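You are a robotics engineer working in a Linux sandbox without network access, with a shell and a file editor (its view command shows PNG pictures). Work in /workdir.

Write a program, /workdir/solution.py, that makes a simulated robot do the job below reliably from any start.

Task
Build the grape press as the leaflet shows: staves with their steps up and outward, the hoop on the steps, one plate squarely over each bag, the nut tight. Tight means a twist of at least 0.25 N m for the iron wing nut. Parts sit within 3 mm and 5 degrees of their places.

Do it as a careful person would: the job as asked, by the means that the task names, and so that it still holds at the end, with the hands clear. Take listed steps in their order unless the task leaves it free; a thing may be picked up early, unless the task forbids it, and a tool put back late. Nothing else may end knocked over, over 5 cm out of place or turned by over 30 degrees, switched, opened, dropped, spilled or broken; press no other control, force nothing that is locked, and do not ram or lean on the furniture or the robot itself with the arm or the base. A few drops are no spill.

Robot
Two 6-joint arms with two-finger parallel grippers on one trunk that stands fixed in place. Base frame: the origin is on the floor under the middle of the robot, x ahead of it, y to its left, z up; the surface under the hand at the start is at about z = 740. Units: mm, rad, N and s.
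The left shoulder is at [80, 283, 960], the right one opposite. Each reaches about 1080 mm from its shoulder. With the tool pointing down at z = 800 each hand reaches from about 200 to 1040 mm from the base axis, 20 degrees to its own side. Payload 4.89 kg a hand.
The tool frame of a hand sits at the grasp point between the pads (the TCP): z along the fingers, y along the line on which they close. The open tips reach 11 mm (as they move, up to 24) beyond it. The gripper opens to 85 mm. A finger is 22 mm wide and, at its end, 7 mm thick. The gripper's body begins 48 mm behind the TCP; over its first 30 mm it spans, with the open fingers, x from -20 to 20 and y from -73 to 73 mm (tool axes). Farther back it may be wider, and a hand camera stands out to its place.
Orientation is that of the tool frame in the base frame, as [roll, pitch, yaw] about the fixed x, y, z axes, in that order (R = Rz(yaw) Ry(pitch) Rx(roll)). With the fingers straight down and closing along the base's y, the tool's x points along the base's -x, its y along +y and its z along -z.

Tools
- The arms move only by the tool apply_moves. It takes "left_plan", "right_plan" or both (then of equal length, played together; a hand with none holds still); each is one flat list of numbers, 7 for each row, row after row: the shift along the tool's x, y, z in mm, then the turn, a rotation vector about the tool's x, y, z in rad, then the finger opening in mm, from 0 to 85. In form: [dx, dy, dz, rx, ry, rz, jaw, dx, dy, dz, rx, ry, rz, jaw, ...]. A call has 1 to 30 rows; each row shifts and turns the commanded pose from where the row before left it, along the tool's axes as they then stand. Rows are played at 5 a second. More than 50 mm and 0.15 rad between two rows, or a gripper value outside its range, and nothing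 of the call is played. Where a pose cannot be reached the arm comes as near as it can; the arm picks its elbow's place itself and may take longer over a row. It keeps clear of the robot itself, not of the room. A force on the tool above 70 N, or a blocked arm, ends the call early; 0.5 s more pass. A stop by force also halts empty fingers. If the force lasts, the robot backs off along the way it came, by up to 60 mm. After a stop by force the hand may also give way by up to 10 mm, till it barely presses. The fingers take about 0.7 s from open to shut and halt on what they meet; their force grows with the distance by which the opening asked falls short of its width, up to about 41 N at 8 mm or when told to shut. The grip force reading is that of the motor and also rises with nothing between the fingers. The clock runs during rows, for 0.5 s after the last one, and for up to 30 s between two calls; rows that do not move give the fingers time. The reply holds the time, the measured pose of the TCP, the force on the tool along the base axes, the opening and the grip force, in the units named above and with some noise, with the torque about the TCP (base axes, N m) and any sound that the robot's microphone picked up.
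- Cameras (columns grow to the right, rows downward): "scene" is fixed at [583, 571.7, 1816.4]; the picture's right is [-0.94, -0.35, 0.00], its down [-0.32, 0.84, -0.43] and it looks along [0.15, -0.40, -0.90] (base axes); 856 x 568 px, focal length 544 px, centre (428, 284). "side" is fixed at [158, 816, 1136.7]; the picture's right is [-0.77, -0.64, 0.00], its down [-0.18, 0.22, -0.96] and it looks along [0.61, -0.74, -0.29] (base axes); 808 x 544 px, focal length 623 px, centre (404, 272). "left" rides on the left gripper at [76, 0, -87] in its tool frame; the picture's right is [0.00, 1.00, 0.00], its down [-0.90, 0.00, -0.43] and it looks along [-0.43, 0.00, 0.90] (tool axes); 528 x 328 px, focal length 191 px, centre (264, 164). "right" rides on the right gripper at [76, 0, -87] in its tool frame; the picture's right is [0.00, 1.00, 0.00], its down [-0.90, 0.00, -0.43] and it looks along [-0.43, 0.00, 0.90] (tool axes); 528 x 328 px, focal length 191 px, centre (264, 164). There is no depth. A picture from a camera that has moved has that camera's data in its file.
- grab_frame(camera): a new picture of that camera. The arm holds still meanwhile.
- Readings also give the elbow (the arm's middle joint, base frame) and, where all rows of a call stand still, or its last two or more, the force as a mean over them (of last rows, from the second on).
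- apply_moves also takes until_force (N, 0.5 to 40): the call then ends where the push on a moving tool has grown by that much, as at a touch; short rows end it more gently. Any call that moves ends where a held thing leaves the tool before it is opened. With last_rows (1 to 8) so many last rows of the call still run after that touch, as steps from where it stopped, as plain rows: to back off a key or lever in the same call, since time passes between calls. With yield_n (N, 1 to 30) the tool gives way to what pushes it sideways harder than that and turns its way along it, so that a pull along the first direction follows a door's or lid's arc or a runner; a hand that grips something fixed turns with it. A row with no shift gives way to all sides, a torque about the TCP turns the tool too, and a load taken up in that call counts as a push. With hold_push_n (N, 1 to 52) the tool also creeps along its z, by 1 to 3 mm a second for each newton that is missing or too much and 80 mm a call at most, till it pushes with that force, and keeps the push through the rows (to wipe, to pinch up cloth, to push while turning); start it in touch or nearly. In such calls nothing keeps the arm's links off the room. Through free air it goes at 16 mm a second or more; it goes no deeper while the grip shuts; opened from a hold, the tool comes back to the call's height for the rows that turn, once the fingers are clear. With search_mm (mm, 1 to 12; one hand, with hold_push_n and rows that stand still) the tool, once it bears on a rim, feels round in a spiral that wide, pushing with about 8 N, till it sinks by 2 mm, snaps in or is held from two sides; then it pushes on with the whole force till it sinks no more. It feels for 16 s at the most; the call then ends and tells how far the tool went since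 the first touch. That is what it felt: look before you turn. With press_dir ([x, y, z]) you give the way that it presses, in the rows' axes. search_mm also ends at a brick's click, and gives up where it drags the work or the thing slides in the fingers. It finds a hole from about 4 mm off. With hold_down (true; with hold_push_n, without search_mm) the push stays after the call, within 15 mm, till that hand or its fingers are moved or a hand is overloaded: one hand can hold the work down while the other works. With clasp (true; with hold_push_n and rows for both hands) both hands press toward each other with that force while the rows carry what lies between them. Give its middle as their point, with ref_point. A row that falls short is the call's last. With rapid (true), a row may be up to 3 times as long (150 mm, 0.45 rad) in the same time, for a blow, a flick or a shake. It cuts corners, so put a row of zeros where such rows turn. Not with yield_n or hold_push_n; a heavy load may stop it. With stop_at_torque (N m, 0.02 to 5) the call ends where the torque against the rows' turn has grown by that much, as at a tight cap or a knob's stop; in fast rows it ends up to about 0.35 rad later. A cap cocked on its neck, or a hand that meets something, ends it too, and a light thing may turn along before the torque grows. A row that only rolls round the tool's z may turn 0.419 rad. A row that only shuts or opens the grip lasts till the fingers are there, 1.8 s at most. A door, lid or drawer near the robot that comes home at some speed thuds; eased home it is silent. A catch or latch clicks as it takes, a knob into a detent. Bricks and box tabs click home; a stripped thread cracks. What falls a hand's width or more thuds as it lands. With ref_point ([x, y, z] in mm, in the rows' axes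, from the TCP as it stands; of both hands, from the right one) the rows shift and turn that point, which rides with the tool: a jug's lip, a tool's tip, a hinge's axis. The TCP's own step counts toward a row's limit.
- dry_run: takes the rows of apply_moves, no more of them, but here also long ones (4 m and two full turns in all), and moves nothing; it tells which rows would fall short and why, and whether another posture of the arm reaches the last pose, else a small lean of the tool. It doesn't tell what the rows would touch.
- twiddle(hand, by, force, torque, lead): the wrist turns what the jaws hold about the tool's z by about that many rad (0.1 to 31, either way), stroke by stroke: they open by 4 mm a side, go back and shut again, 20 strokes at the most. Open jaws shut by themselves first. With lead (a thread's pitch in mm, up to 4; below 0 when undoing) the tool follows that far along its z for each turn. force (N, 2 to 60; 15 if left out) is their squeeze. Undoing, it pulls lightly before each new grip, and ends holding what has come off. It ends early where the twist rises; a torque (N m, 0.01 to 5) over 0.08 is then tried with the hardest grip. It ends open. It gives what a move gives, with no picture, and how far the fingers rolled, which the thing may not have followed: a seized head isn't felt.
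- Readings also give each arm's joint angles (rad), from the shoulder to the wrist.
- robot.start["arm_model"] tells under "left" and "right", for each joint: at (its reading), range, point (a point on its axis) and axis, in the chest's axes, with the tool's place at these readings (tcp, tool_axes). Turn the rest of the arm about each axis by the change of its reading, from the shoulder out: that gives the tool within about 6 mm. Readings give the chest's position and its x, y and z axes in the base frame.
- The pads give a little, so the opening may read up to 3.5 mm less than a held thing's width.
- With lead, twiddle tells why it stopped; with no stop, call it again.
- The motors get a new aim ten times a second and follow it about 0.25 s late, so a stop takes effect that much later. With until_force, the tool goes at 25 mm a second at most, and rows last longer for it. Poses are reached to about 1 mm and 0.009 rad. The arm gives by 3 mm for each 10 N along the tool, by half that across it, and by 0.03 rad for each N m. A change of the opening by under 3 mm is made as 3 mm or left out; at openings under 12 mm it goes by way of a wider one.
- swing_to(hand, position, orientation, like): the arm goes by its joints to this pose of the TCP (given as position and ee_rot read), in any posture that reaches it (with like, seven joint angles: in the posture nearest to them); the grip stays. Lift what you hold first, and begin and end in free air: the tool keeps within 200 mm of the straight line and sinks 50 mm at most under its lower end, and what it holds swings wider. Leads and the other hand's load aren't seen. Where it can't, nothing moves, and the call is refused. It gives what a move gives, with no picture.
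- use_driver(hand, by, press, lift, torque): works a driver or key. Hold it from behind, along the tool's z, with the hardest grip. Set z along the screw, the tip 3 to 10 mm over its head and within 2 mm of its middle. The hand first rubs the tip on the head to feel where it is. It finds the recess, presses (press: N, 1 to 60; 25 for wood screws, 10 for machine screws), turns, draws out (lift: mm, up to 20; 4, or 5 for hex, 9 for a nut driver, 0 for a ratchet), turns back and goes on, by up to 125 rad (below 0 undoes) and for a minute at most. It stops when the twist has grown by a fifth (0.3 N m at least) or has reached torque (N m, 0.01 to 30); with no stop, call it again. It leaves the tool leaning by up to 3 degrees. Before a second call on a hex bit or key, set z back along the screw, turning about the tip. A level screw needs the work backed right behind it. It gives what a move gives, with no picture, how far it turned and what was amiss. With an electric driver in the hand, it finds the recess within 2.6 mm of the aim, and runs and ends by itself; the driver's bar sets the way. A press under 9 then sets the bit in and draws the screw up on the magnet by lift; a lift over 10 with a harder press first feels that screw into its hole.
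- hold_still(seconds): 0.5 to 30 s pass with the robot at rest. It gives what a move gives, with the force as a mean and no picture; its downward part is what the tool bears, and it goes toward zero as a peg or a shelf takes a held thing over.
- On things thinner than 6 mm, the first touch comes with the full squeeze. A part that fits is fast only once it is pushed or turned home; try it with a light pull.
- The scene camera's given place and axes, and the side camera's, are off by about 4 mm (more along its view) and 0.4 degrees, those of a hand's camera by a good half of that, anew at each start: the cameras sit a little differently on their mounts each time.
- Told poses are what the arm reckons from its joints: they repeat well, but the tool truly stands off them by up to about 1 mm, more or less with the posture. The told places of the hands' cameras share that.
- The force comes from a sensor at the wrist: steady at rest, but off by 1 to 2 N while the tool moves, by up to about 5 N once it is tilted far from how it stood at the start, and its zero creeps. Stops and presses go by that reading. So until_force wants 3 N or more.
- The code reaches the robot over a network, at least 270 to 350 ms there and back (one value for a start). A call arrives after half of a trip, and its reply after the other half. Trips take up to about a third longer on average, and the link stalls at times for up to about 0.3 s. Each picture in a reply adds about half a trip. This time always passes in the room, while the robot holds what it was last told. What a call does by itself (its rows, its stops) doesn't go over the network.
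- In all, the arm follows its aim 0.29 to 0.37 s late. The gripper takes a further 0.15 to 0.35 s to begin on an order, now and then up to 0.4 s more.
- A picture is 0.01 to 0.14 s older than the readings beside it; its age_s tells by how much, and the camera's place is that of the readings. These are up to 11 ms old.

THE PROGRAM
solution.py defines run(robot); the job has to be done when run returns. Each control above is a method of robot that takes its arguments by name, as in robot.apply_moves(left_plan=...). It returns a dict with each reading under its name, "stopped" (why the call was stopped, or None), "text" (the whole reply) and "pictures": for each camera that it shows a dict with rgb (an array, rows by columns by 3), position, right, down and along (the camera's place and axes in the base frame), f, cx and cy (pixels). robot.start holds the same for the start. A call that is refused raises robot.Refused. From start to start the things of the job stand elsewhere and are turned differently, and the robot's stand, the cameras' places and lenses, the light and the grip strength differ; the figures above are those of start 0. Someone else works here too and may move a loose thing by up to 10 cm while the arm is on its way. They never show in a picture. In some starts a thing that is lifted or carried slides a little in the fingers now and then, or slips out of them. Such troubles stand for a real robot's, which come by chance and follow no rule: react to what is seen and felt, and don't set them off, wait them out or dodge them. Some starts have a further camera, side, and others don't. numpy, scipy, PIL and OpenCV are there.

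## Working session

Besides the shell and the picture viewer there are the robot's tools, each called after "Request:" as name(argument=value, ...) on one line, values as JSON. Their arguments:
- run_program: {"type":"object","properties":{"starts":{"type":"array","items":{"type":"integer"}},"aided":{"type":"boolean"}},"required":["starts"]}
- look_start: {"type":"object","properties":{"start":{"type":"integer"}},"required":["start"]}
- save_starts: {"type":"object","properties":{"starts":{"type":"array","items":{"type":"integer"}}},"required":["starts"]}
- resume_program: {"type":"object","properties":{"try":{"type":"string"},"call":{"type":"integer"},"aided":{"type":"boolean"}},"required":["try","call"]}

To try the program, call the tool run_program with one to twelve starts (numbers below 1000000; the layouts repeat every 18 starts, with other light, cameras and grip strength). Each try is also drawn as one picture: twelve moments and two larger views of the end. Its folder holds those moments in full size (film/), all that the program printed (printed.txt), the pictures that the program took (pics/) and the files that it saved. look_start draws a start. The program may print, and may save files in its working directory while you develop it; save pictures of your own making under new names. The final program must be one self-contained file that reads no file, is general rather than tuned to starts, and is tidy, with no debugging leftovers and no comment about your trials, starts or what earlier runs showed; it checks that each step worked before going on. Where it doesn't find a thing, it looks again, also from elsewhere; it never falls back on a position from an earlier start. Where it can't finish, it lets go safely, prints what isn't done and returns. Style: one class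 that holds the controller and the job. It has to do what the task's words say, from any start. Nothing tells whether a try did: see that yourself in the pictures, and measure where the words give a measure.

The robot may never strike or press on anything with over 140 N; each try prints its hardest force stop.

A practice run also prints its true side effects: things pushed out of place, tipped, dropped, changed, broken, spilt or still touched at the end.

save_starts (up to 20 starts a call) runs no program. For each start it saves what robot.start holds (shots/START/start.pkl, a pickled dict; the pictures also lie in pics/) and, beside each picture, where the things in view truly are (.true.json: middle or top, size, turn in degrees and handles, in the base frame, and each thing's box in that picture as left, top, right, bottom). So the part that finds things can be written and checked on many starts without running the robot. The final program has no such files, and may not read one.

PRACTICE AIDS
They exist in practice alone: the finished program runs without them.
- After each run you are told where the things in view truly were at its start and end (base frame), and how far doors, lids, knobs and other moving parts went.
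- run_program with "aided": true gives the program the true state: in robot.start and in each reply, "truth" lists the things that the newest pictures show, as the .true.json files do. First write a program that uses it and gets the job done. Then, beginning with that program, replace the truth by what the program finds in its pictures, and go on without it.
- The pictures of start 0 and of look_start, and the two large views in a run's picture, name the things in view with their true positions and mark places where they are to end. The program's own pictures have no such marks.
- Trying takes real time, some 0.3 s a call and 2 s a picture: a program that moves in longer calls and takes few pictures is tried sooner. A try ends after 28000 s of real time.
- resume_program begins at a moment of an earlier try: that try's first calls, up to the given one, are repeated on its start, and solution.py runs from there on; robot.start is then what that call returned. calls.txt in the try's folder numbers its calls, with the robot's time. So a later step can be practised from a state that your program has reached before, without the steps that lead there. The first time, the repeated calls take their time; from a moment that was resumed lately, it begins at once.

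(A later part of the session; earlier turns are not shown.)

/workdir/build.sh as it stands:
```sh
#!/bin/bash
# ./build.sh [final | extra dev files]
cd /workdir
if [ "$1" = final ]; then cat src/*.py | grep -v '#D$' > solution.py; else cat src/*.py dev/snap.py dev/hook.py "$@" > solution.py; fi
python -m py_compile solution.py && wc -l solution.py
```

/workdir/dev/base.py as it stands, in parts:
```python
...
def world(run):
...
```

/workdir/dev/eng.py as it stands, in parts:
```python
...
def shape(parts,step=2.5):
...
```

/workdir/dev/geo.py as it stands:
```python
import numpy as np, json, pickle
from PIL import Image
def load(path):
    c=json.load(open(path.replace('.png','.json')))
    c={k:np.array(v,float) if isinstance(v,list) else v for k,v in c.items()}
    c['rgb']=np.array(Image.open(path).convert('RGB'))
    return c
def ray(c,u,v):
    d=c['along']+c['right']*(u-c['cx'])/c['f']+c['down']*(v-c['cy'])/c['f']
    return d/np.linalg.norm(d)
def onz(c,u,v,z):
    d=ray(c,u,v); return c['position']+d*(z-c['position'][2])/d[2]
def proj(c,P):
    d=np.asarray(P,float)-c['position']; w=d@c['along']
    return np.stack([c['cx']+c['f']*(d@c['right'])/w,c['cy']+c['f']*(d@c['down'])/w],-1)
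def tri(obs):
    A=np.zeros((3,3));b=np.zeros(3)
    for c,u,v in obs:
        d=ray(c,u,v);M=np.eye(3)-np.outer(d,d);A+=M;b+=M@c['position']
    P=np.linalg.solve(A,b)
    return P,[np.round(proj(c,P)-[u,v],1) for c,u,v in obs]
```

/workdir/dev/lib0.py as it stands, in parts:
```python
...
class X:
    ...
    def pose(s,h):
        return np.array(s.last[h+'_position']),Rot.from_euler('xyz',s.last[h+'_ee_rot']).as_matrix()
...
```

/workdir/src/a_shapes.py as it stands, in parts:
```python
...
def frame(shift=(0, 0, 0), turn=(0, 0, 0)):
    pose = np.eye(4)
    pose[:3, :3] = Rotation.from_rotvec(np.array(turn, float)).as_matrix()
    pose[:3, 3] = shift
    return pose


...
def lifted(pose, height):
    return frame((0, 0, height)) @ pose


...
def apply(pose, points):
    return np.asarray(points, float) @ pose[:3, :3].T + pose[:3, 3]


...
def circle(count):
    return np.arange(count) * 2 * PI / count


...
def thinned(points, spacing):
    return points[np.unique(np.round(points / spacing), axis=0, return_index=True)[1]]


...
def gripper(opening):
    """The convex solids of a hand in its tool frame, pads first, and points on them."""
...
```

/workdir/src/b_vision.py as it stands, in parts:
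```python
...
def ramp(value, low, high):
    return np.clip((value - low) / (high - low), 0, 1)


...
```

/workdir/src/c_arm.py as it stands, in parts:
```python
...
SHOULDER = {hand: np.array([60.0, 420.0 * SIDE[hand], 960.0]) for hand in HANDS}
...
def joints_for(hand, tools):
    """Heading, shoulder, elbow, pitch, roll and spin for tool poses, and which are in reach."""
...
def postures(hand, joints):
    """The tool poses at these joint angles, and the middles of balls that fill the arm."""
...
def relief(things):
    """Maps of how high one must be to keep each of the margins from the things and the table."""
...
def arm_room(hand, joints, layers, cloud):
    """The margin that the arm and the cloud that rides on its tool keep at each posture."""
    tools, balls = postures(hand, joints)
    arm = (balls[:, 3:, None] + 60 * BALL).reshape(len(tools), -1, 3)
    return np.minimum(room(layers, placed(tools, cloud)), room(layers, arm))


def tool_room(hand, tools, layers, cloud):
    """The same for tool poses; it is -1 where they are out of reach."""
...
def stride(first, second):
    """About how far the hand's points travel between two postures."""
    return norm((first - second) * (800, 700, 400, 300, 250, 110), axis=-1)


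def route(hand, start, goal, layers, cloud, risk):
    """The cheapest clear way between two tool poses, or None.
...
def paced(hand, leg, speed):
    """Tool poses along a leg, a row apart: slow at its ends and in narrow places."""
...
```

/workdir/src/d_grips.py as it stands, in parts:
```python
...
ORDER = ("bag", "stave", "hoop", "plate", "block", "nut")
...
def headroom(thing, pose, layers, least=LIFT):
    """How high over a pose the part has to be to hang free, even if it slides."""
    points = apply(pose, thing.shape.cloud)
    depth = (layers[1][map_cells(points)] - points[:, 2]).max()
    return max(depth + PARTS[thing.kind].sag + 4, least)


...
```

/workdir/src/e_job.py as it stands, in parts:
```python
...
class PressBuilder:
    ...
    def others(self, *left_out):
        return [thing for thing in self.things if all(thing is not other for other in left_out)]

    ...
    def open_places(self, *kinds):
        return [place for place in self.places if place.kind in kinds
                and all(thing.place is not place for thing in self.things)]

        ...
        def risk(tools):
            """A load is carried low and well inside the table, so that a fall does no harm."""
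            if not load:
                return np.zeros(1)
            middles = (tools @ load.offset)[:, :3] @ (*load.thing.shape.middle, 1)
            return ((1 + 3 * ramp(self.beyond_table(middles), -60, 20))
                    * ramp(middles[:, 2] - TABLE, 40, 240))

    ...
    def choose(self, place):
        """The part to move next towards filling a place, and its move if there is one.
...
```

```bash
cd /workdir && cat src/d_grips.py src/c_arm.py
```

```text
# ---------------------------------------------------------------- parts and their grips

BACK_OFF, LIFT, SPARE, HOOP_BITE = 50.0, 32.0, 6, 10.0
# The hoop slides down its last bit by itself, as the inner finger stays over the staves.
HOOP_SLIDE = STAVE_TOP + 1.5 - (STEP + 16 - HOOP_BITE)
# How many there are, where to cut them for the search, the yaws to try, the merit that a find
# needs, and how much lower a part may hang when it has slid in the fingers.
PARTS = {
    "leaflet": Record(count=1, cuts=(4,), yaws=np.arange(-0.7, 0.71, 0.035), merit=0.95),
    "jug": Record(count=1, cuts=(40, 120), yaws=(0,), merit=0.7),
    "rack": Record(count=2, cuts=(19,), yaws=circle(120)[:60], merit=1.2),
    "block": Record(count=1, cuts=(10, 24), yaws=(0,), merit=1.0, sag=12),
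    "plate": Record(count=2, cuts=(11, 35), yaws=circle(48), merit=1.1, sag=14),
    "bag": Record(count=2, cuts=(8, 42), yaws=circle(48), merit=1.27, sag=12),
    "hoop": Record(count=1, cuts=(3, 13), yaws=circle(72)[:36], merit=1.0, sag=40),
    "nut": Record(count=1, cuts=(10, 20), yaws=circle(48)[:24], merit=1.08, sag=12),
    "stave": Record(count=0, sag=12),
}
ORDER = ("bag", "stave", "hoop", "plate", "block", "nut")
NUT_LOOSE, NUT_TIGHT, PITCH, TWIST = 171.0, FLOOR + BAG_TOP + PLATE_TOP + BLOCK_TOP, 2.0, 0.5


def make_thing(kind, pose):
    """A thing on the table or in the press.

    It is lost while its pose is in doubt, and astray once it has left its first place.
    views are the last ones that showed it, and balked the tool poses that failed to take it.
    """
    return Record(kind=kind, shape=model(kind), pose=pose, home=pose, rack=None, place=None,
                  lost=False, astray=False, views=[], balked=[])


def full_rack(pose):
    """A rack, followed by the six staves in it."""
    rack = make_thing("rack", pose)
    staves = [make_thing("stave", pose @ frame((slot * RACK_PITCH, 0, RACK_FLOOR)))
              for slot in np.arange(6) - 2.5]
    for stave in staves:
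        stave.rack = rack
    return [rack] + staves


def make_place(kind, goals):
    """A place in the press: the equal poses that fill it, and those to let the part go in."""
    short = HOOP_SLIDE if kind == "hoop" else 0
    return Record(kind=kind, goals=goals, releases=[lifted(goal, short) for goal in goals])


def middle_of(thing):
    return apply(thing.pose, thing.shape.middle)


def tilt_of(pose):
    return np.arccos(np.clip(pose[2, 2], -1, 1))


def grounded(shape, pose):
    """The pose, raised or lowered till the shape touches the table."""
    return lifted(pose, TABLE - apply(pose, shape.cloud)[:, 2].min())


@lru_cache(None)
def broad_faces(kind):
    """The normals of the faces on which a part may lie."""
    hull = ConvexHull(np.vstack(model(kind).solids))
    a, b, c = hull.points[hull.simplices].transpose(1, 0, 2)
    normals, areas = hull.equations[:, :3], norm(np.cross(b - a, c - a), axis=1) / 2
    return thinned(normals[(normals @ normals.T > 0.999) @ areas > 200], 0.15)


def lying_poses(thing, pose):
    """The poses near the given one in which a part lies flat on the table or on a rack."""
    middle, found = frame(apply(pose, thing.shape.middle)), []
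    height = pose[2, 3] - grounded(thing.shape, pose)[2, 3]
    for x, y, z in broad_faces(thing.kind) @ pose[:3, :3].T:
        if z < -0.35 and height < RACK_TOP + 8:
            turn = np.array([-y, x, 0]) * np.arccos(min(-z, 1)) / (np.hypot(x, y) + 1e-9)
            flat = grounded(thing.shape, about(middle, turn=turn) @ pose)
            found.append(lifted(flat, RACK_TOP * (height > 14)))
    return found


def rests(thing, spot, attitudes, layers):
    """The poses, at all yaws, in which a part in one of these attitudes has room on a spot."""
    poses = [grounded(thing.shape, frame(spot, (0, 0, yaw + yaw_of(thing.home))) @ attitude
                      @ frame(-thing.shape.middle)) for yaw in circle(12) for attitude in attitudes]
    return [pose for pose in poses
            if layers[2][map_cells(apply(pose, thing.shape.cloud))].max() < TABLE + 7]


def pointing_down(position, yaw=0.0):
    return frame(position) @ yawed(yaw) @ DOWN


def pinches(width, opening, choices):
    """A family of grips of one width.

    A choice is the point under the finger tips, the yaw of the hand, its lean about
    the line on which the fingers close, and a cost.
    """
    poses = [pointing_down(np.add(point, (0, 0, 11 * abs(np.sin(lean)))), yaw)
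             @ frame(turn=(0, lean, 0)) @ frame((0, 0, -finger_tip(width)))
             for point, yaw, lean, _ in choices]
    return Record(width=width, opening=opening, poses=np.array(poses),
                  costs=np.array([choice[3] for choice in choices]))


@lru_cache(None)
def grips(kind):
    """The families of grips for a kind of part, in the part's frame."""
    across, along, leans = (PI / 2, -PI / 2), (0, PI), np.radians(np.arange(-48, 49, 12))
    every = itertools.product
    if kind == "stave":
        return [pinches(8, 17, [((-3, 0, STEP + 2), yaw, lean, 3 * lean ** 2)
                                for yaw, lean in every(across, leans)]),
                pinches(28, 37, [((0, 0, 72), yaw, lean, 2 + 2 * lean ** 2)
                                 for yaw, lean in every(along, leans)])]
    if kind == "bag":
        return [pinches(43, 52, [((39.7, aside, 17), yaw, lean, (lean - 0.2) ** 2
                                  + (aside / 14) ** 2 + np.sin(yaw) * lean * aside / 10)
                                 for yaw, lean, aside in every(across, leans, range(-24, 25, 4))])]
    if kind == "hoop":
        # Across wall and lug, so that the hoop's weight can't turn it between the pads.
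        return [pinches(27, 36, [((0, 92.4 * end, 16 - HOOP_BITE), yaw, lean, 30 * lean ** 2)
                                 for end, yaw, lean in every((1, -1), along, leans[3:-3])])]
    if kind == "plate":
        return [pinches(16, 22, [((34.2, aside, height), yaw, lean,
                                  2 * lean ** 2 + (aside / 30) ** 2 + (height - 16) / 10)
                                 for yaw, lean, aside, height
                                 in every(across, leans, range(-27, 28, 9), (16, 26.5))])]
    if kind == "block":
        return [pinches(39, 49, [((0, 0, 13.5), yaw, lean, 3 * lean ** 2)
                                 for yaw, lean in every(circle(12), leans)])]
    return [pinches(32, 42, [((0, 0, 3), yaw, lean, 3 * lean ** 2)
                             for yaw, lean in every(across, leans)])]


def wraps(shape, width, line, points, yaws=(0,)):
    """A family of grips from all round; the fingers close along the line through the points."""
    closing = {"x": yawed(PI / 2), "y": np.eye(4), "z": frame(turn=(PI / 2, 0, 0))}[line]
    tip, cloud = finger_tip(width), thinned(shape.cloud, 4)
    contacts = np.array([yawed(yaw) @ frame(point) @ closing @ yawed(flip)
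                         for yaw, point, flip in itertools.product(yaws, points, (0, PI))])
    depth, angle = np.array(list(itertools.product((-2.5, 1, 5, 10), circle(24)))).T
    ways = np.array([frame(turn=(0, a, 0)) @ frame((0, 0, d - tip)) for d, a in zip(depth, angle)])
    poses = (contacts[:, None] @ ways).reshape(-1, 4, 4)
    costs = (2 + norm(contacts[:, :3, 3] - shape.middle, axis=1)[:, None] / 40 - depth / 8).ravel()
    x, y, z = placed(inv(poses), cloud).T
    x, y = np.abs(x), np.abs(y)
    clear = ~((z < tip + 2) & (x < 13) & (y > width / 2 + 2) & (y < width / 2 + 28)
              | (z < tip - 38) & (x < 22) & (y < 75) | (z < -78)).any(axis=0)
    return Record(width=width, opening=min(width + 9, 85), poses=poses[clear], costs=costs[clear])


@lru_cache(None)
def all_grips(kind):
    """The usual grips, and those for a part that lies where they can't take it."""
    length = box([0], [0], range(12, 73, 12))
    choices = {
        "stave": [(28, "y", length), (14, "x", length)],
        "bag": [(43, "x", box([39.7], (-12, 0, 12), (14, 25, 36))),
                (50, "z", box([38], (-25, 0, 25), [25]))],
        "hoop": [(5, "x", [(0, 95.5, 8)], (0, PI)), (3, "x", [(80.9, 0, 8)], circle(24)),
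                 (16, "z", [(80.9, 0, 8)], circle(12))],
        "plate": [(79, "y", [(34.2, 0, 26)]), (16, "x", box([34.2], (-25, 0, 25), [27])),
                  (13, "z", [*box([13], (-50, -20, 20, 50), [6.7]), (55, 0, 6.7)]),
                  (37, "z", box([34.2], (-25, 0, 25), [18.7]))],
        "block": [(39, "x", [(0, 0, 19)], circle(12)[:6]), (12, "z", [(37, 0, 6)], circle(12))],
        "nut": [(32, "x", [(0, 0, 11)], (-0.5, 0, 0.5)), (7, "x", [(0, 33, 18)], (0, PI)),
                (22, "z", [(0, 0, 11)])],
    }
    return grips(kind) + [wraps(model(kind), *choice) for choice in choices[kind]]


def places(kind):
    """Where the parts of a kind go, in the press's frame; each place lists its equal poses."""
    plate_rest = FLOOR + BAG_TOP
    if kind == "stave":
        angles = sorted(circle(12) - 11 * PI / 12, key=abs)
        return [[yawed(angle) @ frame((SOCKET_RADIUS, 0, FLOOR))] for angle in angles]
    if kind in ("bag", "plate"):
        return [[frame((0, 0, FLOOR if kind == "bag" else plate_rest), (0, 0, yaw))]
                for yaw in (0, PI)]
    height, yaws = {"hoop": (FLOOR + STEP, (0, PI)), "block": (plate_rest + PLATE_TOP, circle(12)),
                    "nut": (NUT_LOOSE, circle(12))}[kind]
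    return [[frame((0, 0, height), (0, 0, yaw)) for yaw in yaws]]


def sits_at(thing, goal, tolerance):
    """Whether a part is that near to a place; a part on the spindle may have any yaw."""
    off = middle_of(thing) - apply(goal, thing.shape.middle)
    angle = tilt_of(thing.pose) if thing.kind in ("block", "nut") else gap(thing.pose, goal)[1]
    if norm(off) < 20: print("off place", thing.kind, off, round(np.degrees(angle), 1))  #D
    return norm(off * (1, 1, 0.6)) < tolerance and angle < 0.028 * tolerance


def hover(thing, layers):
    """How far a thing hangs over what is beneath it."""
    points = apply(thing.pose, thing.shape.cloud)
    return (points[:, 2] - layers[0][map_cells(points)]).min()


def overlaps(thing, others):
    """Whether a thing reaches into one of the others; a rack's slots take a little of it."""
    points = apply(thing.pose, thing.shape.cloud[::7])
    return any((depths(other.shape, apply(inv(other.pose), points)).min(axis=1) < -2).mean()
               > (0.2 if other.kind == "rack" else 0.03) for other in others)


def headroom(thing, pose, layers, least=LIFT):
    """How high over a pose the part has to be to hang free, even if it slides."""
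    points = apply(pose, thing.shape.cloud)
    depth = (layers[1][map_cells(points)] - points[:, 2]).max()
    return max(depth + PARTS[thing.kind].sag + 4, least)


def grip_costs(hand, family, pose, rise, layers, spare=0):
    """Adds to the grips' costs that of working at a part's pose and up to rise over it."""
    cloud, costs = gripper(min(family.opening + spare, 85)).cloud, family.costs
    tools = pose @ family.poses
    stations = [tools, lifted(tools, rise), tools @ frame((0, 0, -BACK_OFF)),
                lifted(tools, rise / 2), tools @ frame((0, 0, -BACK_OFF / 2))]
    for station in stations[:3]:
        joints, fine = joints_for(hand, station)
        costs = costs + np.where(fine, 0.3 * ramp(joints[:, 2], 0.45, 0.17), np.inf)
    least = np.full(len(costs), MARGINS[-1])
    for station in stations:
        left = np.isfinite(costs) & (least > 0)
        if left.any():
            least[left] = np.minimum(least[left], tool_room(hand, station[left], layers, cloud))
    return costs + np.where(least > 0, 2 / np.maximum(least, 1), np.inf)


def takings(families, thing, pose, layers):
    """The grips that can take a part at the pose, as a family for each hand and width."""
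    found, rise = [], headroom(thing, pose, layers)
    for hand, family in itertools.product(HANDS, families):
        costs = grip_costs(hand, family, pose, rise, layers, SPARE)
        for tool in thing.balked:
            between = inv(tool) @ pose @ family.poses
            costs += 4 * ((norm(between[:, :3, 3], axis=1) < 20) & (between[:, 2, 2] > 0.95))
        fine = np.isfinite(costs)
        if fine.any():
            found.append(Record(hand=hand, width=family.width, opening=family.opening,
                                poses=family.poses[fine], costs=costs[fine]))
    return found


def transfer(families, thing, start, goals, layers):
    """The cheapest move with one of these grips from a pose to one of the goals, or None."""
    best = None
    for family, goal in itertools.product(families, goals):
        hand, rise = family.hand, headroom(thing, goal, layers)
        costs = grip_costs(hand, family, goal, rise, layers)
        if not np.isfinite(costs).any():
            continue
        spins = [joints_for(hand, pose @ family.poses)[0][:, 5] for pose in (start, goal)]
        costs += 0.05 * np.abs(spins[0] - spins[1]) + 0.3 * (SIDE[hand] * (start - goal)[1, 3] < 0)
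        if not best or costs.min() < best.cost:
            best = Record(hand=hand, width=family.width, opening=family.opening, thing=thing,
                          goal=goal, rise=rise, grip=family.poses[costs.argmin()],
                          cost=costs.min(), final=False, setbacks=0)
    return best


def ways_out(thing, layers):
    """Level shifts that slide a part into the open and push nothing else, with their costs."""
    points = apply(thing.pose, thing.shape.cloud[::5])
    level = points[:, 2].min() + 3 + 0.9 * MARGINS[1:, None, None]
    for angle in circle(24):
        shifts = np.arange(0, 101, 10)[:, None] * yawed(angle)[:3, 0]
        crowding = (layers[:, map_cells(points + shifts[:, None])] > level).mean(axis=2)
        for step in range(2, len(shifts)):
            if crowding[0, :step + 1].max() < crowding[0, 0] + 0.02:
                yield crowding[:, step].sum() + 0.03 * step, shifts[step]


def fingertip_on(thing, shift, layers):
    """The best hand and pose for shut fingers that slide a part by its top, or two Nones."""
    points = apply(thing.pose, thing.shape.cloud)
    cells, heights = map_cells(points), points[:, 2]
    bare = (heights > relief([thing])[0][cells] - 2) & (heights > layers[2][cells])
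    tops = thinned(points[bare & (heights > heights.max() - 8)], 9)
    if not len(tops):
        return None, None
    off_middle = norm(tops - middle_of(thing), axis=1)
    family = pinches(0, 0, [(tops[index], yaw, lean, off_middle[index] / 20 + 3 * lean ** 2)
                            for index in np.argsort(off_middle)[:24] for yaw in circle(12)
                            for lean in np.linspace(-0.75, 0.75, 7)])
    costs = np.array([np.max([grip_costs(hand, family, frame(shift * share), LIFT, layers)
                              for share in (0, 0.33, 0.67, 1)], axis=0) for hand in HANDS])
    hand, index = np.unravel_index(costs.argmin(), costs.shape)
    return (HANDS[hand], family.poses[index]) if np.isfinite(costs.min()) else (None, None)


# ---------------------------------------------------------------- arms and paths

DOWN = frame(turn=(0, PI, 0))
SHOULDER = {hand: np.array([60.0, 420.0 * SIDE[hand], 960.0]) for hand in HANDS}
UPPER_ARM, FOREARM, WRIST_ASIDE, WRIST_AHEAD, HAND_LENGTH = 425.0, 392.0, 134.0, 100.0, 242.0
SPIN_LIMIT = 2.98
MAP_LOW, MAP_SIZE = (330, -760), (1000, 1520)
MARGINS = np.array([0, 2, 4, 7, 12, 20, 32])
BALL = thinned(lathe([(np.sin(a), np.cos(a)) for a in np.linspace(0, PI, 7)], circle(12)), 0.3)


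def joints_for(hand, tools):
    """Heading, shoulder, elbow, pitch, roll and spin for tool poses, and which are in reach."""
    tools = np.array(tools)
    x, y, z = (tools[:, :3, 3] - HAND_LENGTH * tools[:, :3, 2] - SHOULDER[hand]).T
    out = np.maximum(np.hypot(x, y), 2 * WRIST_ASIDE)
    heading = np.arctan2(y, x) + SIDE[hand] * np.arcsin(WRIST_ASIDE / out)
    turn = (Rotation.from_euler("z", -heading[:, None])
            * Rotation.from_matrix((tools @ DOWN)[:, :3, :3]))
    pitch, roll, spin = turn.as_euler("YXZ").T
    ahead = np.sqrt(out ** 2 - WRIST_ASIDE ** 2) - WRIST_AHEAD * np.cos(pitch)
    up = z + WRIST_AHEAD * np.sin(pitch)
    cosine = (ahead ** 2 + up ** 2 - UPPER_ARM ** 2 - FOREARM ** 2) / (2 * UPPER_ARM * FOREARM)
    elbow = np.arccos(np.clip(cosine, -1, 1))
    shoulder = np.arctan2(ahead, up) - np.arctan2(FOREARM * np.sin(elbow),
                                                  UPPER_ARM + FOREARM * np.cos(elbow))
    fine = ((elbow > 0.17) & (elbow < 2.45) & (out > 2.5 * WRIST_ASIDE) & (pitch > -1.35)
            & (pitch < 0.85) & (np.abs(roll) < 1.15) & (np.abs(spin) < SPIN_LIMIT + 0.02))
    return np.column_stack([heading, shoulder, elbow, pitch, roll, spin]), fine


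def postures(hand, joints):
    """The tool poses at these joint angles, and the middles of balls that fill the arm."""
    heading, shoulder, elbow, pitch = joints.T[:4, :, None]
    up = np.array([0, 0, 1])
    ahead = np.cos(heading) * (1, 0, 0) + np.sin(heading) * (0, 1, 0)
    bend = SHOULDER[hand] + UPPER_ARM * (np.sin(shoulder) * ahead + np.cos(shoulder) * up)
    first = bend + FOREARM * (np.sin(shoulder + elbow) * ahead + np.cos(shoulder + elbow) * up)
    second = first + WRIST_ASIDE * SIDE[hand] * np.cross(ahead, up)
    third = second + WRIST_AHEAD * (np.cos(pitch) * ahead - np.sin(pitch) * up)
    tools = np.tile(np.eye(4), (len(joints), 1, 1))
    turn = Rotation.from_euler("z", heading) * Rotation.from_euler("YXZ", joints[:, 3:])
    tools[:, :3, :3] = turn.as_matrix() @ DOWN[:3, :3]
    tools[:, :3, 3] = third + HAND_LENGTH * tools[:, :3, 2]
    links = [(bend, first, 7), (first, second, 3), (second, third, 3),
             (third, third + 70 * tools[:, :3, 2], 2)]
    return tools, np.stack([a + (b - a) * share for a, b, count in links
                            for share in np.linspace(0, 1, count)], axis=1)


def map_cells(points):
    x, y = (np.clip(points[..., i] - MAP_LOW[i], 0, MAP_SIZE[i] - 1).astype(np.int32)
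            for i in (0, 1))
    return x * MAP_SIZE[1] + y


def relief(things):
    """Maps of how high one must be to keep each of the margins from the things and the table."""
    heights = np.full(MAP_SIZE, TABLE, np.float32)
    for thing in things:
        points = apply(thing.pose, thing.shape.cloud).astype(np.float32)
        np.maximum.at(heights.reshape(-1), map_cells(points), points[:, 2])
    layers = []
    for margin, step in zip(MARGINS[1:], np.diff(MARGINS)):
        span = np.arange(-step, step + 1)
        heights = cv2.dilate(heights, np.uint8(np.hypot(*np.meshgrid(span, span)) < step + 0.3))
        layers.append(heights.ravel() + np.float32(0.9 * margin - 1))
    return np.array(layers)


def placed(poses, cloud):
    """The cloud of points at each of the poses."""
    poses = poses.astype(np.float32)
    return cloud.astype(np.float32) @ poses[:, :3, :3].transpose(0, 2, 1) + poses[:, None, :3, 3]


def room(layers, clouds):
    """For each cloud of points, the widest margin that it keeps."""
    cells, heights = map_cells(clouds), clouds[..., 2]
    near = np.nonzero(heights <= layers[-1][cells])
    kept = np.full(len(clouds), len(layers))
    np.minimum.at(kept, near[0], (heights[near] > layers[:, cells[near]]).sum(axis=0))
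    return MARGINS[kept]


def arm_room(hand, joints, layers, cloud):
    """The margin that the arm and the cloud that rides on its tool keep at each posture."""
    tools, balls = postures(hand, joints)
    arm = (balls[:, 3:, None] + 60 * BALL).reshape(len(tools), -1, 3)
    return np.minimum(room(layers, placed(tools, cloud)), room(layers, arm))


def tool_room(hand, tools, layers, cloud):
    """The same for tool poses; it is -1 where they are out of reach."""
    joints, fine = joints_for(hand, tools)
    margins = np.full(len(joints), -1)
    if fine.any():
        margins[fine] = arm_room(hand, joints[fine], layers, cloud)
    return margins


def stride(first, second):
    """About how far the hand's points travel between two postures."""
    return norm((first - second) * (800, 700, 400, 300, 250, 110), axis=-1)


def route(hand, start, goal, layers, cloud, risk):
    """The cheapest clear way between two tool poses, or None.

    It is a list of legs, each with its postures and their margins. Narrow places cost
    extra, and so does what risk says of the tool poses.
    """
    poses = [start, goal]
    for end in (start, goal):
        home = (SHOULDER[hand] - end[:3, 3]) * (1, 1, 0)
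        home /= norm(home)
        shifts = [home * back + (0, 0, up) for back, up in
                  ((0, 30), (0, 60), (0, 100), (0, 140), (0, 200), (40, 0), (40, 100), (90, 40),
                   (90, 150), (160, 120), (160, 240), (60, 290))]
        shifts += [np.array([45 * np.cos(a), 45 * np.sin(a), 15]) for a in circle(8)]
        poses += [frame(shift) @ end for shift in shifts + [-70 * end[:3, 2], -140 * end[:3, 2]]]
    nodes, fine = joints_for(hand, poses)
    margins = arm_room(hand, nodes, layers, cloud)
    least = min(4, *margins[:2])
    nodes = np.vstack([nodes[:2], nodes[2:][(fine & (margins >= max(least, 4)))[2:]]])
    costs, legs = 1.35 * stride(nodes[:, None], nodes) + 50, {}
    while True:
        total, came = dijkstra(costs, indices=0, return_predecessors=True)
        if total[1] > 1e5:
            return None
        way = [1]
        while way[0]:
            way.insert(0, came[way[0]])
        pairs = list(zip(way, way[1:]))
        if all(pair in legs for pair in pairs):
            return [legs[pair] for pair in pairs]
        for a, b in set(pairs) - set(legs):
            length = stride(nodes[a], nodes[b])
            joints = np.linspace(nodes[a], nodes[b], int(length / 14) + 3)
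            margins = arm_room(hand, joints, layers, cloud)
            away = np.minimum(stride(joints, nodes[0]), stride(joints, nodes[1]))
            needed = np.where(away < 25, least, np.where(away < 220, max(least, 2), 12))
            dear = 3 * ramp(margins, 32, 2) ** 2 + risk(postures(hand, joints)[0])
            costs[a, b] = length * (1 + dear.mean()) + 50 + 1e6 * (margins < needed).any()
            legs[a, b] = Record(joints=joints, margins=margins)


def paced(hand, leg, speed):
    """Tool poses along a leg, a row apart: slow at its ends and in narrow places."""
    tools = postures(hand, leg.joints)[0]
    steps = np.array([gap(a, b) for a, b in zip(tools, tools[1:])])
    way = np.append(0, np.cumsum(np.maximum(steps[:, 0], steps[:, 1] * 320) + 1e-6))
    limits = np.clip(leg.margins * 2.0, 10, speed)
    limits[[0, -1]] = 5
    marks = [0.0]
    while marks[-1] < way[-1]:
        pace = np.sqrt(limits ** 2 + 16 * np.abs(way - marks[-1])).min()
        marks.append(marks[-1] + min(pace, speed))
    marks = np.array(marks[1:]) * way[-1] / marks[-1]
    joints = np.column_stack([np.interp(marks, way, column) for column in leg.joints.T])
    return list(postures(hand, joints)[0])
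```

```bash
cd /workdir && (time python dev/t_plan.py 008_start1 008_start5 008_start9) 2>&1 | tail -30; diff <(sed -n '/^def route/,/^def paced/p' src_v4/c_arm.py) <(sed -n '/^def route/,/^def paced/p' src/c_arm.py)
```

```text
008_start1 25 1s
   stave left [979. 195.] [920. 340.] w 28 [ 9.  0. 57.] [-0.71  0.   -0.71] 1.83 0.9s RELAY 2
   stave left [920. 340.] [726. 120.] w 8 [ -3.  -0. 104.] [ 0.  0. -1.] 0.37 1.1s  2
   hoop left [851. 477.] [800. 100.] w 27 [  0. -92.  29.] [-0.  0. -1.] 1.33 0.4s  2
   {'bag': {(32, 32)}, 'stave': {(35, 32), (35, 33), (32, 33)}, 'hoop': {(47, 51)}, 'plate': {(32, 111)}, 'block': {(32, 71)}, 'nut': {(32, 33)}}
   off: hoop left 27 [851.49 477.12 740.  ] 2.390498785095403 2.0s
008_start5 25 0s
   hoop left [703. 342.] [649.  -0.] w 27 [ -0. -92.  29.] [ 0.  0. -1.] 1.33 0.4s  3
   {'bag': {(32, 32)}, 'stave': {(35, 33)}, 'hoop': {(47, 51)}, 'plate': {(32, 111)}, 'block': {(32, 71)}, 'nut': {(32, 33)}}
   off: hoop right 27 [703.27 342.34 740.  ] 2.3672207810948187 2.4s
008_start9 25 0s
   hoop left [806. 309.] [ 700. -100.] w 27 [-0. 92. 29.] [ 0.  0. -1.] 1.36 0.3s  3
   {'bag': {(32, 32)}, 'stave': {(35, 33)}, 'hoop': {(47, 51)}, 'plate': {(32, 111)}, 'block': {(32, 71)}, 'nut': {(32, 33)}}
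   off: hoop right 27 [ 940.16 -220.18  740.  ] 2.375269837423754 1.8s

real	0m37.338s
user	0m37.126s
sys	0m0.771s
13c13
<                    (90, 150), (160, 120), (160, 240))]
---
>                    (90, 150), (160, 120), (160, 240), (60, 290))]
21c21
<     for _ in range(400):
---
>     while True:
24c24
<             break
---
>             return None
40d39
<     return None
```

```bash
cd /workdir && cat > dev/t_nr.py <<'E'
exec(open('/workdir/dev/base.py').read())
b=world('007_start0')
for place in b.places:
    m=b.choose(place)[1];g=m.grip;t=m.thing;L=relief(b.others(t));up=headroom(t,t.pose,L)
    if t.kind=='stave' and abs(t.pose[1,3]+110)<3:
        off=inv(g);goal=lifted(m.goal@g,m.rise)
        held=thinned(t.shape.cloud,4)
        cloud=np.vstack([gripper(m.width).cloud,apply(off,held[::2]),apply(inv(goal)@lifted(goal,-12)@off,held)])
        s=lifted(t.pose@g,up)
        print(up,m.rise,t.pose[:3,3],[ (o.kind,o.pose[:2,3].round()) for o in b.things if o.kind in('rack','press')])
        print(joints_for(m.hand,[s,goal]),tool_room(m.hand,np.array([s,goal]),L,cloud))
        for dz in (30,60,100,140,200): print(dz,joints_for(m.hand,[lifted(s,dz),lifted(goal,dz)])[1],tool_room(m.hand,np.array([lifted(s,dz),lifted(goal,dz)]),L,cloud))
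        print(route(m.hand,s,goal,L,cloud,lambda t:np.zeros(1)) is None)
        break
    t.pose=m.goal;t.rack=None;t.astray=True;t.place=place
E
python dev/t_nr.py
```

```text
70.5999755859375 32.5999755859375 [ 814.39 -109.74  746.  ] [('press', array([750.,  -1.])), ('rack', array([ 753., -140.])), ('rack', array([799., 189.]))]
(array([[ 0.23,  0.86,  0.9 , -0.  , -0.  , -1.34],
       [ 0.37,  1.09,  0.47,  0.  ,  0.  ,  1.46]]), array([ True,  True])) [7 4]
30 [ True  True] [20  7]
60 [ True  True] [32  7]
100 [ True False] [32 -1]
140 [ True False] [32 -1]
200 [ True False] [32 -1]
True
```

```bash
cd /workdir && cat >> dev/t_nr.py <<'E'
hand=m.hand
for end in (s,goal):
    home = (SHOULDER[hand] - end[:3, 3]) * (1, 1, 0);home /= norm(home)
    for back,u in ((0, 30), (0, 60), (0, 100), (0, 140), (0, 200), (40, 0), (40, 100), (90, 40),(90, 150), (160, 120), (160, 240), (60, 290)):
        p=frame(home*back+(0,0,u))@end
        print((back,u),tool_room(hand,np.array([p]),L,cloud),end=' ')
    print()
j=joints_for(hand,[lifted(s,60),lifted(goal,60)])[0]
print(arm_room(hand,np.linspace(*j,30),L,cloud))
j=joints_for(hand,[lifted(s,30),lifted(goal,30)])[0]
print(arm_room(hand,np.linspace(*j,30),L,cloud))
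print([ (p.kind,p.goals[0][:2,3].round()) for p in b.places if p not in b.open_places(*ORDER)] if 0 else len(b.open_places('stave')))
E
python dev/t_nr.py; grep -h '^MOVE stave' runs/023_start0/printed.txt | cut -c1-200
```

```text
70.5999755859375 32.5999755859375 [ 814.39 -109.74  746.  ] [('press', array([750.,  -1.])), ('rack', array([ 753., -140.])), ('rack', array([799., 189.]))]
(array([[ 0.23,  0.86,  0.9 , -0.  , -0.  , -1.34],
       [ 0.37,  1.09,  0.47,  0.  ,  0.  ,  1.46]]), array([ True,  True])) [7 4]
30 [ True  True] [20  7]
60 [ True  True] [32  7]
100 [ True False] [32 -1]
140 [ True False] [32 -1]
200 [ True False] [32 -1]
True
(0, 30) [20] (0, 60) [32] (0, 100) [32] (0, 140) [32] (0, 200) [32] (40, 0) [7] (40, 100) [32] (90, 40) [0] (90, 150) [32] (160, 120) [32] (160, 240) [32] (60, 290) [32] 
(0, 30) [7] (0, 60) [7] (0, 100) [-1] (0, 140) [-1] (0, 200) [-1] (40, 0) [0] (40, 100) [20] (90, 40) [0] (90, 150) [32] (160, 120) [32] (160, 240) [32] (60, 290) [-1] 
[32 32 20 20 20 20 20 20 20 20 20 12 12  7  4  4  2  0  0  0  0  0  0  0  0  0  0  0  4  7]
[20 20 20 12 12 12 12  7  7  7  7  7 12  7  4  0  0  0  0  0  0  0  0  0  0  0  0  0  2  7]
11
MOVE stave right [ 772.84 -129.23  746.  ] [823.48 -20.03 785.  ] w 8 grip [ -3.    -0.   103.75] [ 0.  0. -1.] cam [-0. -1. -0.] cost 0.57 33 True
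MOVE stave left [813.22 -66.5  806.5 ] [ 729.61 -260.17  740.  ] w 28 grip [-22.15   0.    60.79] [ 0.87  0.   -0.5 ] cam [-0.5   0.   -0.87] cost 3.51 32 False
MOVE stave right [ 730.01 -259.81  740.  ] [823.48 -20.03 785.  ] w 8 grip [ -3.    -0.   103.75] [ 0.  0. -1.] cam [-0. -1. -0.] cost 0.28 33 True
MOVE stave right [ 813.89 -108.4   746.  ] [823.51  19.57 785.  ] w 8 grip [ -3.    -0.   103.75] [ 0.  0. -1.] cam [-0. -1. -0.] cost 0.62 33 True
MOVE stave right [ 813.   -109.22  745.18] [823.51  19.57 785.  ] w 8 grip [ -3.    -0.   103.75] [ 0.  0. -1.] cam [-0. -1. -0.] cost 0.62 33 True
MOVE stave right [855.09 -87.86 746.  ] [803.66 -54.31 785.  ] w 8 grip [ -3.    -0.   103.75] [ 0.  0. -1.] cam [-0. -1. -0.] cost 0.44 33 True
MOVE stave left [777.34 195.47 746.  ] [803.74  53.88 785.  ] w 8 grip [ -3.     0.   103.75] [ 0. -0. -1.] cam [-0.  1. -0.] cost 0.67 33 True
```

```bash
cd /workdir && grep -n -A32 'MOVE stave right \[ 813.89' runs/023_start0/printed.txt | cut -c1-220; grep -l "no clear way" runs/*/printed.txt
```

```text
476:MOVE stave right [ 813.89 -108.4   746.  ] [823.51  19.57 785.  ] w 8 grip [ -3.    -0.   103.75] [ 0.  0. -1.] cam [-0. -1. -0.] cost 0.62 33 True
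477-#323 t871 r n23 [ 817.1 -107.2  929.9] F [-1.2, 1.6, 0.1] w 22.8 0.1   
478-#324 t872 r n4 [ 817.4 -107.8  899.1] F [-1.2, 1.1, 0.4] w 22.8 0.0   
479-#325 grab_frame right
480-confirm stave 0.8 0.77 67 [0.33 0.  ]
481-#326 t875 r n2 [ 817.1 -107.1  892. ] F [-1.6, 1.1, 0.5] w 22.8 0.0   
482-#327 t878 r n4 [ 817.3 -107.   850.4] F [-1.4, 1.2, 0.8] w 22.8 0.0 {'until_force': 8}  
483-#328 t879 r n1 [ 817.1 -107.   849.2] F [-1.4, 0.8, 0.1] w 8.0 40.5   left_mean force: [-1.01, -0.15, 0.0] | right_mean force: [-1.29, 1.14, 0.31]
484-#329 t882 r n6 [ 817.1 -106.9  882.2] F [-0.9, 1.5, -0.7] w 8.0 40.8   
485-#330 t883 r n4 [ 816.8 -107.   921.1] F [-1.3, 1.2, -0.2] w 8.0 40.8   
486-#331 t886 r n1 [ 816.8 -107.   921.9] F [-0.5, 1.4, -1.0] w 15.6 0.0   
487-#332 t887 r n1 [ 816.8 -106.9  921.9] F [-0.3, 1.3, -0.8] w 0.0 32.8   left_mean force: [-0.92, -0.2, 0.01] | right_mean force: [-0.58, 1.46, -0.86]
488-The dev drop stave 1/48 at [  64. -108.  129.]
489-Trying again, as the stave slipped out of the fingers.
490-#333 t889 r n1 [ 816.8 -106.9  921.9] F [-0.7, 1.5, -0.9] w 16.8 0.1   left_mean force: [-0.92, -0.17, 0.02] | right_mean force: [-0.58, 1.43, -0.83]
491-#334 t891 r n5 [ 816.7 -106.8  972.2] F [-1.0, 1.1, -1.4] w 16.8 0.1   
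492-==== LOCATE stave after call 334
493-#335 t894 r n8 [781.8 -17.1 967.4] F [-0.2, 0.6, -0.7] w 85.2 0.0   
494-#336 grab_frame right
495-#337 t899 r n18 [ 740.6 -135.5  910.3] F [0.6, 0.7, 0.3] w 85.2 0.1   
496-#338 grab_frame right
497-#339 t904 r n17 [ 841.4 -182.   910.1] F [-1.5, 0.6, 0.8] w 85.2 0.1   
498-#340 grab_frame right
499-#341 t908 r n14 [ 864.  -116.6  923.4] F [-0.9, 0.6, -0.3] w 85.2 0.1   
500-#342 grab_frame right
501-   guess [  0.37   0.87   0.91 344.19] [ 812.8 -109.3  795.1] [ 0.01 -0.    1.  ] [-0.9  -0.44  0.01]
502-   guess [  0.38   0.86   0.91 344.1 ] [ 812.8 -109.3  795.1] [ 0.01 -0.    1.  ] [-0.9  -0.44  0.01]
503-   guess [  0.5    0.38   0.56 530.99] [ 813.7 -107.7  846.9] [0.01 0.04 1.  ] [-0.92 -0.4   0.02]
504-   guess [  0.38   0.45   0.55 394.65] [ 797.3 -116.4  771.2] [ 0.9   0.44 -0.  ] [ 0.13 -0.27 -0.95]
505-   flips 80 83 79 63 42 64 62 45 68 58 53 51 80 74 29 16 60
506-locate stave 0.83 [ 813.   -109.22  795.18] [0. 0. 1.] [-0.9  -0.43  0.  ] spot [ 813.9  -107.81  777.3 ] hover -53.6
507-#343 t921 r n30 [791.5  10.9 970.5] F [-1.0, 1.0, -0.5] w 85.2 0.1   
508-#344 t924 r n11 [763.6  48.1 986.3] F [-0.7, 2.3, 0.2] w 85.2 0.1   
runs/020_start1/printed.txt
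runs/020_start6/printed.txt
runs/023_start11/printed.txt
```

```bash
cd /workdir && cat >> dev/t_nr.py <<'E'
print()
home = (SHOULDER[hand] - goal[:3, 3]) * (1, 1, 0);home /= norm(home)
P=lambda back,u: frame(home*back+(0,0,u))@goal
for a,c in (((0,0),(0,30)),((0,0),(0,60)),((0,60),(40,100)),((0,30),(40,100)),((40,100),(90,150)),((0,60),(90,150))):
    j=joints_for(hand,[P(*a),P(*c)])[0];n=int(stride(*j)/14)+3
    print(a,c,round(stride(*j)),round(stride(j[1],joints_for(hand,[goal])[0][0])),arm_room(hand,np.linspace(*j,n),L,cloud))
E
python dev/t_nr.py | tail -7; grep -B3 -A6 "no clear way" runs/023_start11/printed.txt | cut -c1-200 | head -40
```

```text
(0, 0) (0, 30) 39 39 [4 7 7 7 7]
(0, 0) (0, 60) 104 104 [4 7 7 7 7 7 7 7 7 7]
(0, 60) (40, 100) 193 119 [ 7  4  4  4  4  4  2  2  4  7  7 12 12 12 20 20]
(0, 30) (40, 100) 138 119 [ 7  4  4  4  2  2  2  4  7  7 12 20]
(40, 100) (90, 150) 148 263 [20 12 12  7  7  4  7 12 12 20 20 20 32]
(0, 60) (90, 150) 340 263 [ 7  4  4  4  2  2  4  7 12 12 20 20 20 20 20 12 12  7  7 12 12 12 20 20 20 32 32]
#450 t1094 r n4 [ 683.4 -199.9  770.7] F [0.1, -0.3, 0.3] w 43.1 0.1 {'until_force': 8}  
#451 t1096 r n1 [ 683.4 -199.9  770.8] F [0.1, -0.2, 0.5] w 28.8 43.5   left_mean force: [0.93, 0.05, 0.83] | right_mean force: [0.11, -0.2, 0.54]
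#452 t1098 r n6 [ 683.3 -199.8  803.1] F [0.2, -0.5, -0.6] w 28.8 44.2   
Trying again, as there is no clear way for the arm.
#453 grab_frame right
inspect stave 0.78 53 [-0.14  0.4  -0.23] [ 0.   -0.16  0.02] 86 38 27 30 18 17 0.86
Trying again, as there is no clear way for the arm.
#454 grab_frame right
inspect stave 0.78 52 [-0.12  0.42 -0.07] [ 0.   -0.14  0.03] 86 31 15 30 16 17 0.86
Trying again, as there is no clear way for the arm.
#455 grab_frame right
inspect stave 0.78 53 [-0.01  0.38 -0.1 ] [ 0.   -0.02  0.02] 86 29 18 32 14 19 0.86
Trying again, as there is no clear way for the arm.
#456 grab_frame right
inspect stave 0.78 52 [-0.01  0.4  -0.02] [ 0.   -0.01  0.02] 86 28 18 31 18 18 0.86
Trying again, as there is no clear way for the arm.
#457 grab_frame right
inspect stave 0.78 52 [-0.02  0.42  0.  ] [ 0.   -0.04  0.02] 86 20 20 28 16 18 0.86
Trying again, as there is no clear way for the arm.
#458 grab_frame right
inspect stave 0.78 52 [-0.02  0.41  0.02] [ 0.   -0.01  0.02] 86 31 18 28 17 17 0.86
Trying again, as there is no clear way for the arm.
#459 grab_frame right
inspect stave 0.78 52 [ 0.02  0.39 -0.04] [ 0.   -0.01  0.03] 86 29 14 30 19 20 0.86
Trying again, as there is no clear way for the arm.
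#460 grab_frame right
inspect stave 0.78 52 [ 0.02  0.39 -0.02] [0.   0.02 0.02] 86 31 18 30 15 20 0.86
Trying again, as there is no clear way for the arm.
#461 grab_frame right
inspect stave 0.78 52 [0.   0.39 0.02] [0.   0.02 0.02] 86 29 18 35 13 20 0.86
Trying again, as there is no clear way for the arm.
#462 grab_frame right
inspect stave 0.78 52 [-0.01  0.39  0.  ] [ 0.   -0.02  0.02] 86 31 16 30 19 17 0.86
Trying again, as there is no clear way for the arm.
#463 grab_frame right
inspect stave 0.77 52 [-0.    0.38  0.  ] [ 0.   -0.01  0.02] 85 22 20 32 16 19 0.85
Trying again, as there is no clear way for the arm.
#464 grab_frame right
inspect stave 0.77 52 [-0.    0.38 -0.01] [ 0.   -0.01  0.02] 85 29 16 29 13 20 0.85
Trying again, as there is no clear way for the arm.
```

```bash
cd /workdir && cat dev/ed.py && python - <<'E'
p='src/c_arm.py';s=open(p).read()
a=s.index('def route(');b=s.index('def paced(')
new='''def route(hand, start, goal, layers, cloud, risk):
    """The cheapest clear way between two tool poses, or None.

    It is a list of legs, each with its postures and their margins. Narrow places cost
    extra, and so does what risk says of the tool poses.
    """
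    poses = [start, goal]
    for end in (start, goal):
        home = (SHOULDER[hand] - end[:3, 3]) * (1, 1, 0)
        home /= norm(home)
        shifts = [home * back + (0, 0, up) for back, up in
                  ((0, 30), (0, 60), (0, 100), (0, 140), (0, 200), (15, 85), (40, 0), (40, 100),
                   (40, 130), (90, 40), (90, 150), (160, 120), (160, 240), (60, 290))]
        shifts += [np.array([45 * np.cos(a), 45 * np.sin(a), 15]) for a in circle(8)]
        poses += [frame(shift) @ end for shift in shifts + [-70 * end[:3, 2], -140 * end[:3, 2]]]
    nodes, fine = joints_for(hand, poses)
    margins = arm_room(hand, nodes, layers, cloud)
    least = min(4, *margins[:2])
    nodes = np.vstack([nodes[:2], nodes[2:][(fine & (margins >= 4))[2:]]])
    costs, legs = 1.35 * stride(nodes[:, None], nodes) + 50, {}
    while True:
        total, came = dijkstra(costs, indices=0, return_predecessors=True)
        if total[1] > 1e5:
            return None
        way = [1]
        while way[0]:
            way.insert(0, came[way[0]])
        pairs = list(zip(way, way[1:]))
        if all(pair in legs for pair in pairs):
            return [legs[pair] for pair in pairs]
        for a, b in set(pairs) - set(legs):
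            length = stride(nodes[a], nodes[b])
            joints = np.linspace(nodes[a], nodes[b], int(length / 14) + 3)
            margins = arm_room(hand, joints, layers, cloud)
            away = np.minimum(stride(joints, nodes[0]), stride(joints, nodes[1]))
            zone = np.digitize(away, (25, 220))
            wanted = np.take((least, max(least, 2), 12), zone)
            needed = np.take((min(least, 2), 2, 7), zone)
            dear = 3 * ramp(margins, 32, 2) ** 2 + risk(postures(hand, joints)[0])
            costs[a, b] = (length * (1 + dear.mean()) + 50 + 4e3 * (margins < wanted).any()
                           + 1e6 * (margins < needed).any())
            legs[a, b] = Record(joints=joints, margins=margins)


'''
open(p,'w').write(s[:a]+new+s[b:])
E
(time python dev/t_plan.py 007_start0 008_start6 008_start11 008_start13 008_start16) 2>&1 | tail -30
```

```text
def edit(p):
    global s,path
    path='/workdir/'+p;s=open(path).read()
def save(): open(path,'w').write(s)
def rep(a,b,n=1):
    global s
    assert s.count(a)>=1,a
    s=s.replace(a,b) if n==0 else s.replace(a,b,n)
def between(a,b,new):
    global s
    i=s.index(a);j=s.index(b,i);s=s[:i]+new+s[j:]
007_start0 25 1s
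   hoop left [768. 419.] [750.  -1.] w 27 [ -0. -92.  29.] [ 0.  0. -1.] 1.32 0.3s  2
   {'bag': {(32, 32)}, 'stave': {(35, 33), (71, 33)}, 'hoop': {(47, 51)}, 'plate': {(32, 111)}, 'block': {(32, 71)}, 'nut': {(32, 33)}}
   off: hoop left 27 [767.87 419.33 740.  ] 2.3827015527324114 1.5s
008_start6 25 0s
   hoop left [713. 459.] [649.  50.] w 27 [ -0. -92.  29.] [ 0.  0. -1.] 1.35 0.3s  2
   {'bag': {(32, 32)}, 'stave': {(35, 33)}, 'hoop': {(47, 51)}, 'plate': {(32, 111)}, 'block': {(32, 71)}, 'nut': {(32, 33)}}
   off: hoop left 27 [712.67 458.84 740.  ] 2.3838707197165876 1.4s
008_start11 25 0s
   hoop left [814. 320.] [799. -50.] w 27 [-0. 92. 29.] [ 0.  0. -1.] 1.31 0.4s  3
   plate right [ 991. -436.] [ 868. -403.] w 79 [30.  0. 33.] [ 0.5   0.   -0.87] 4.49 1.8s RELAY 2
   plate right [ 868. -403.] [799. -50.] w 16 [ 34. -23.  52.] [-0.    0.21 -0.98] 2.70 2.2s  2
   {'bag': {(32, 32)}, 'stave': {(35, 33)}, 'hoop': {(47, 51)}, 'plate': {(32, 111), (32, 32)}, 'block': {(32, 71)}, 'nut': {(32, 33)}}
   off: hoop left 27 [814.46 320.45 740.  ] 2.373408668409199 1.6s
008_start13 25 0s
   hoop left [663. 411.] [650.  50.] w 27 [ -0. -92.  29.] [ 0.  0. -1.] 1.30 0.5s  3
   {'bag': {(32, 32)}, 'stave': {(35, 33)}, 'hoop': {(47, 51)}, 'plate': {(32, 111)}, 'block': {(32, 71)}, 'nut': {(32, 33)}}
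   off: hoop left 27 [809.72 329.56 740.  ] 2.379853433146404 3.5s
008_start16 25 0s
   hoop left [703. 444.] [650.  -0.] w 27 [  0. -92.  29.] [-0.  0. -1.] 1.30 0.3s  2
   {'bag': {(32, 32)}, 'stave': {(35, 33)}, 'hoop': {(47, 51)}, 'plate': {(32, 111)}, 'block': {(32, 71)}, 'nut': {(32, 33)}}
   off: hoop right 27 [670.13 339.78 740.  ] 2.1657124796874516 3.4s

real	1m6.987s
user	1m5.857s
sys	0m1.039s
```

```bash
cd /workdir && ./build.sh && df -h . | tail -1
```

```text
1989 solution.py
/dev/vda        252G  9.3G   72G  12% /
```

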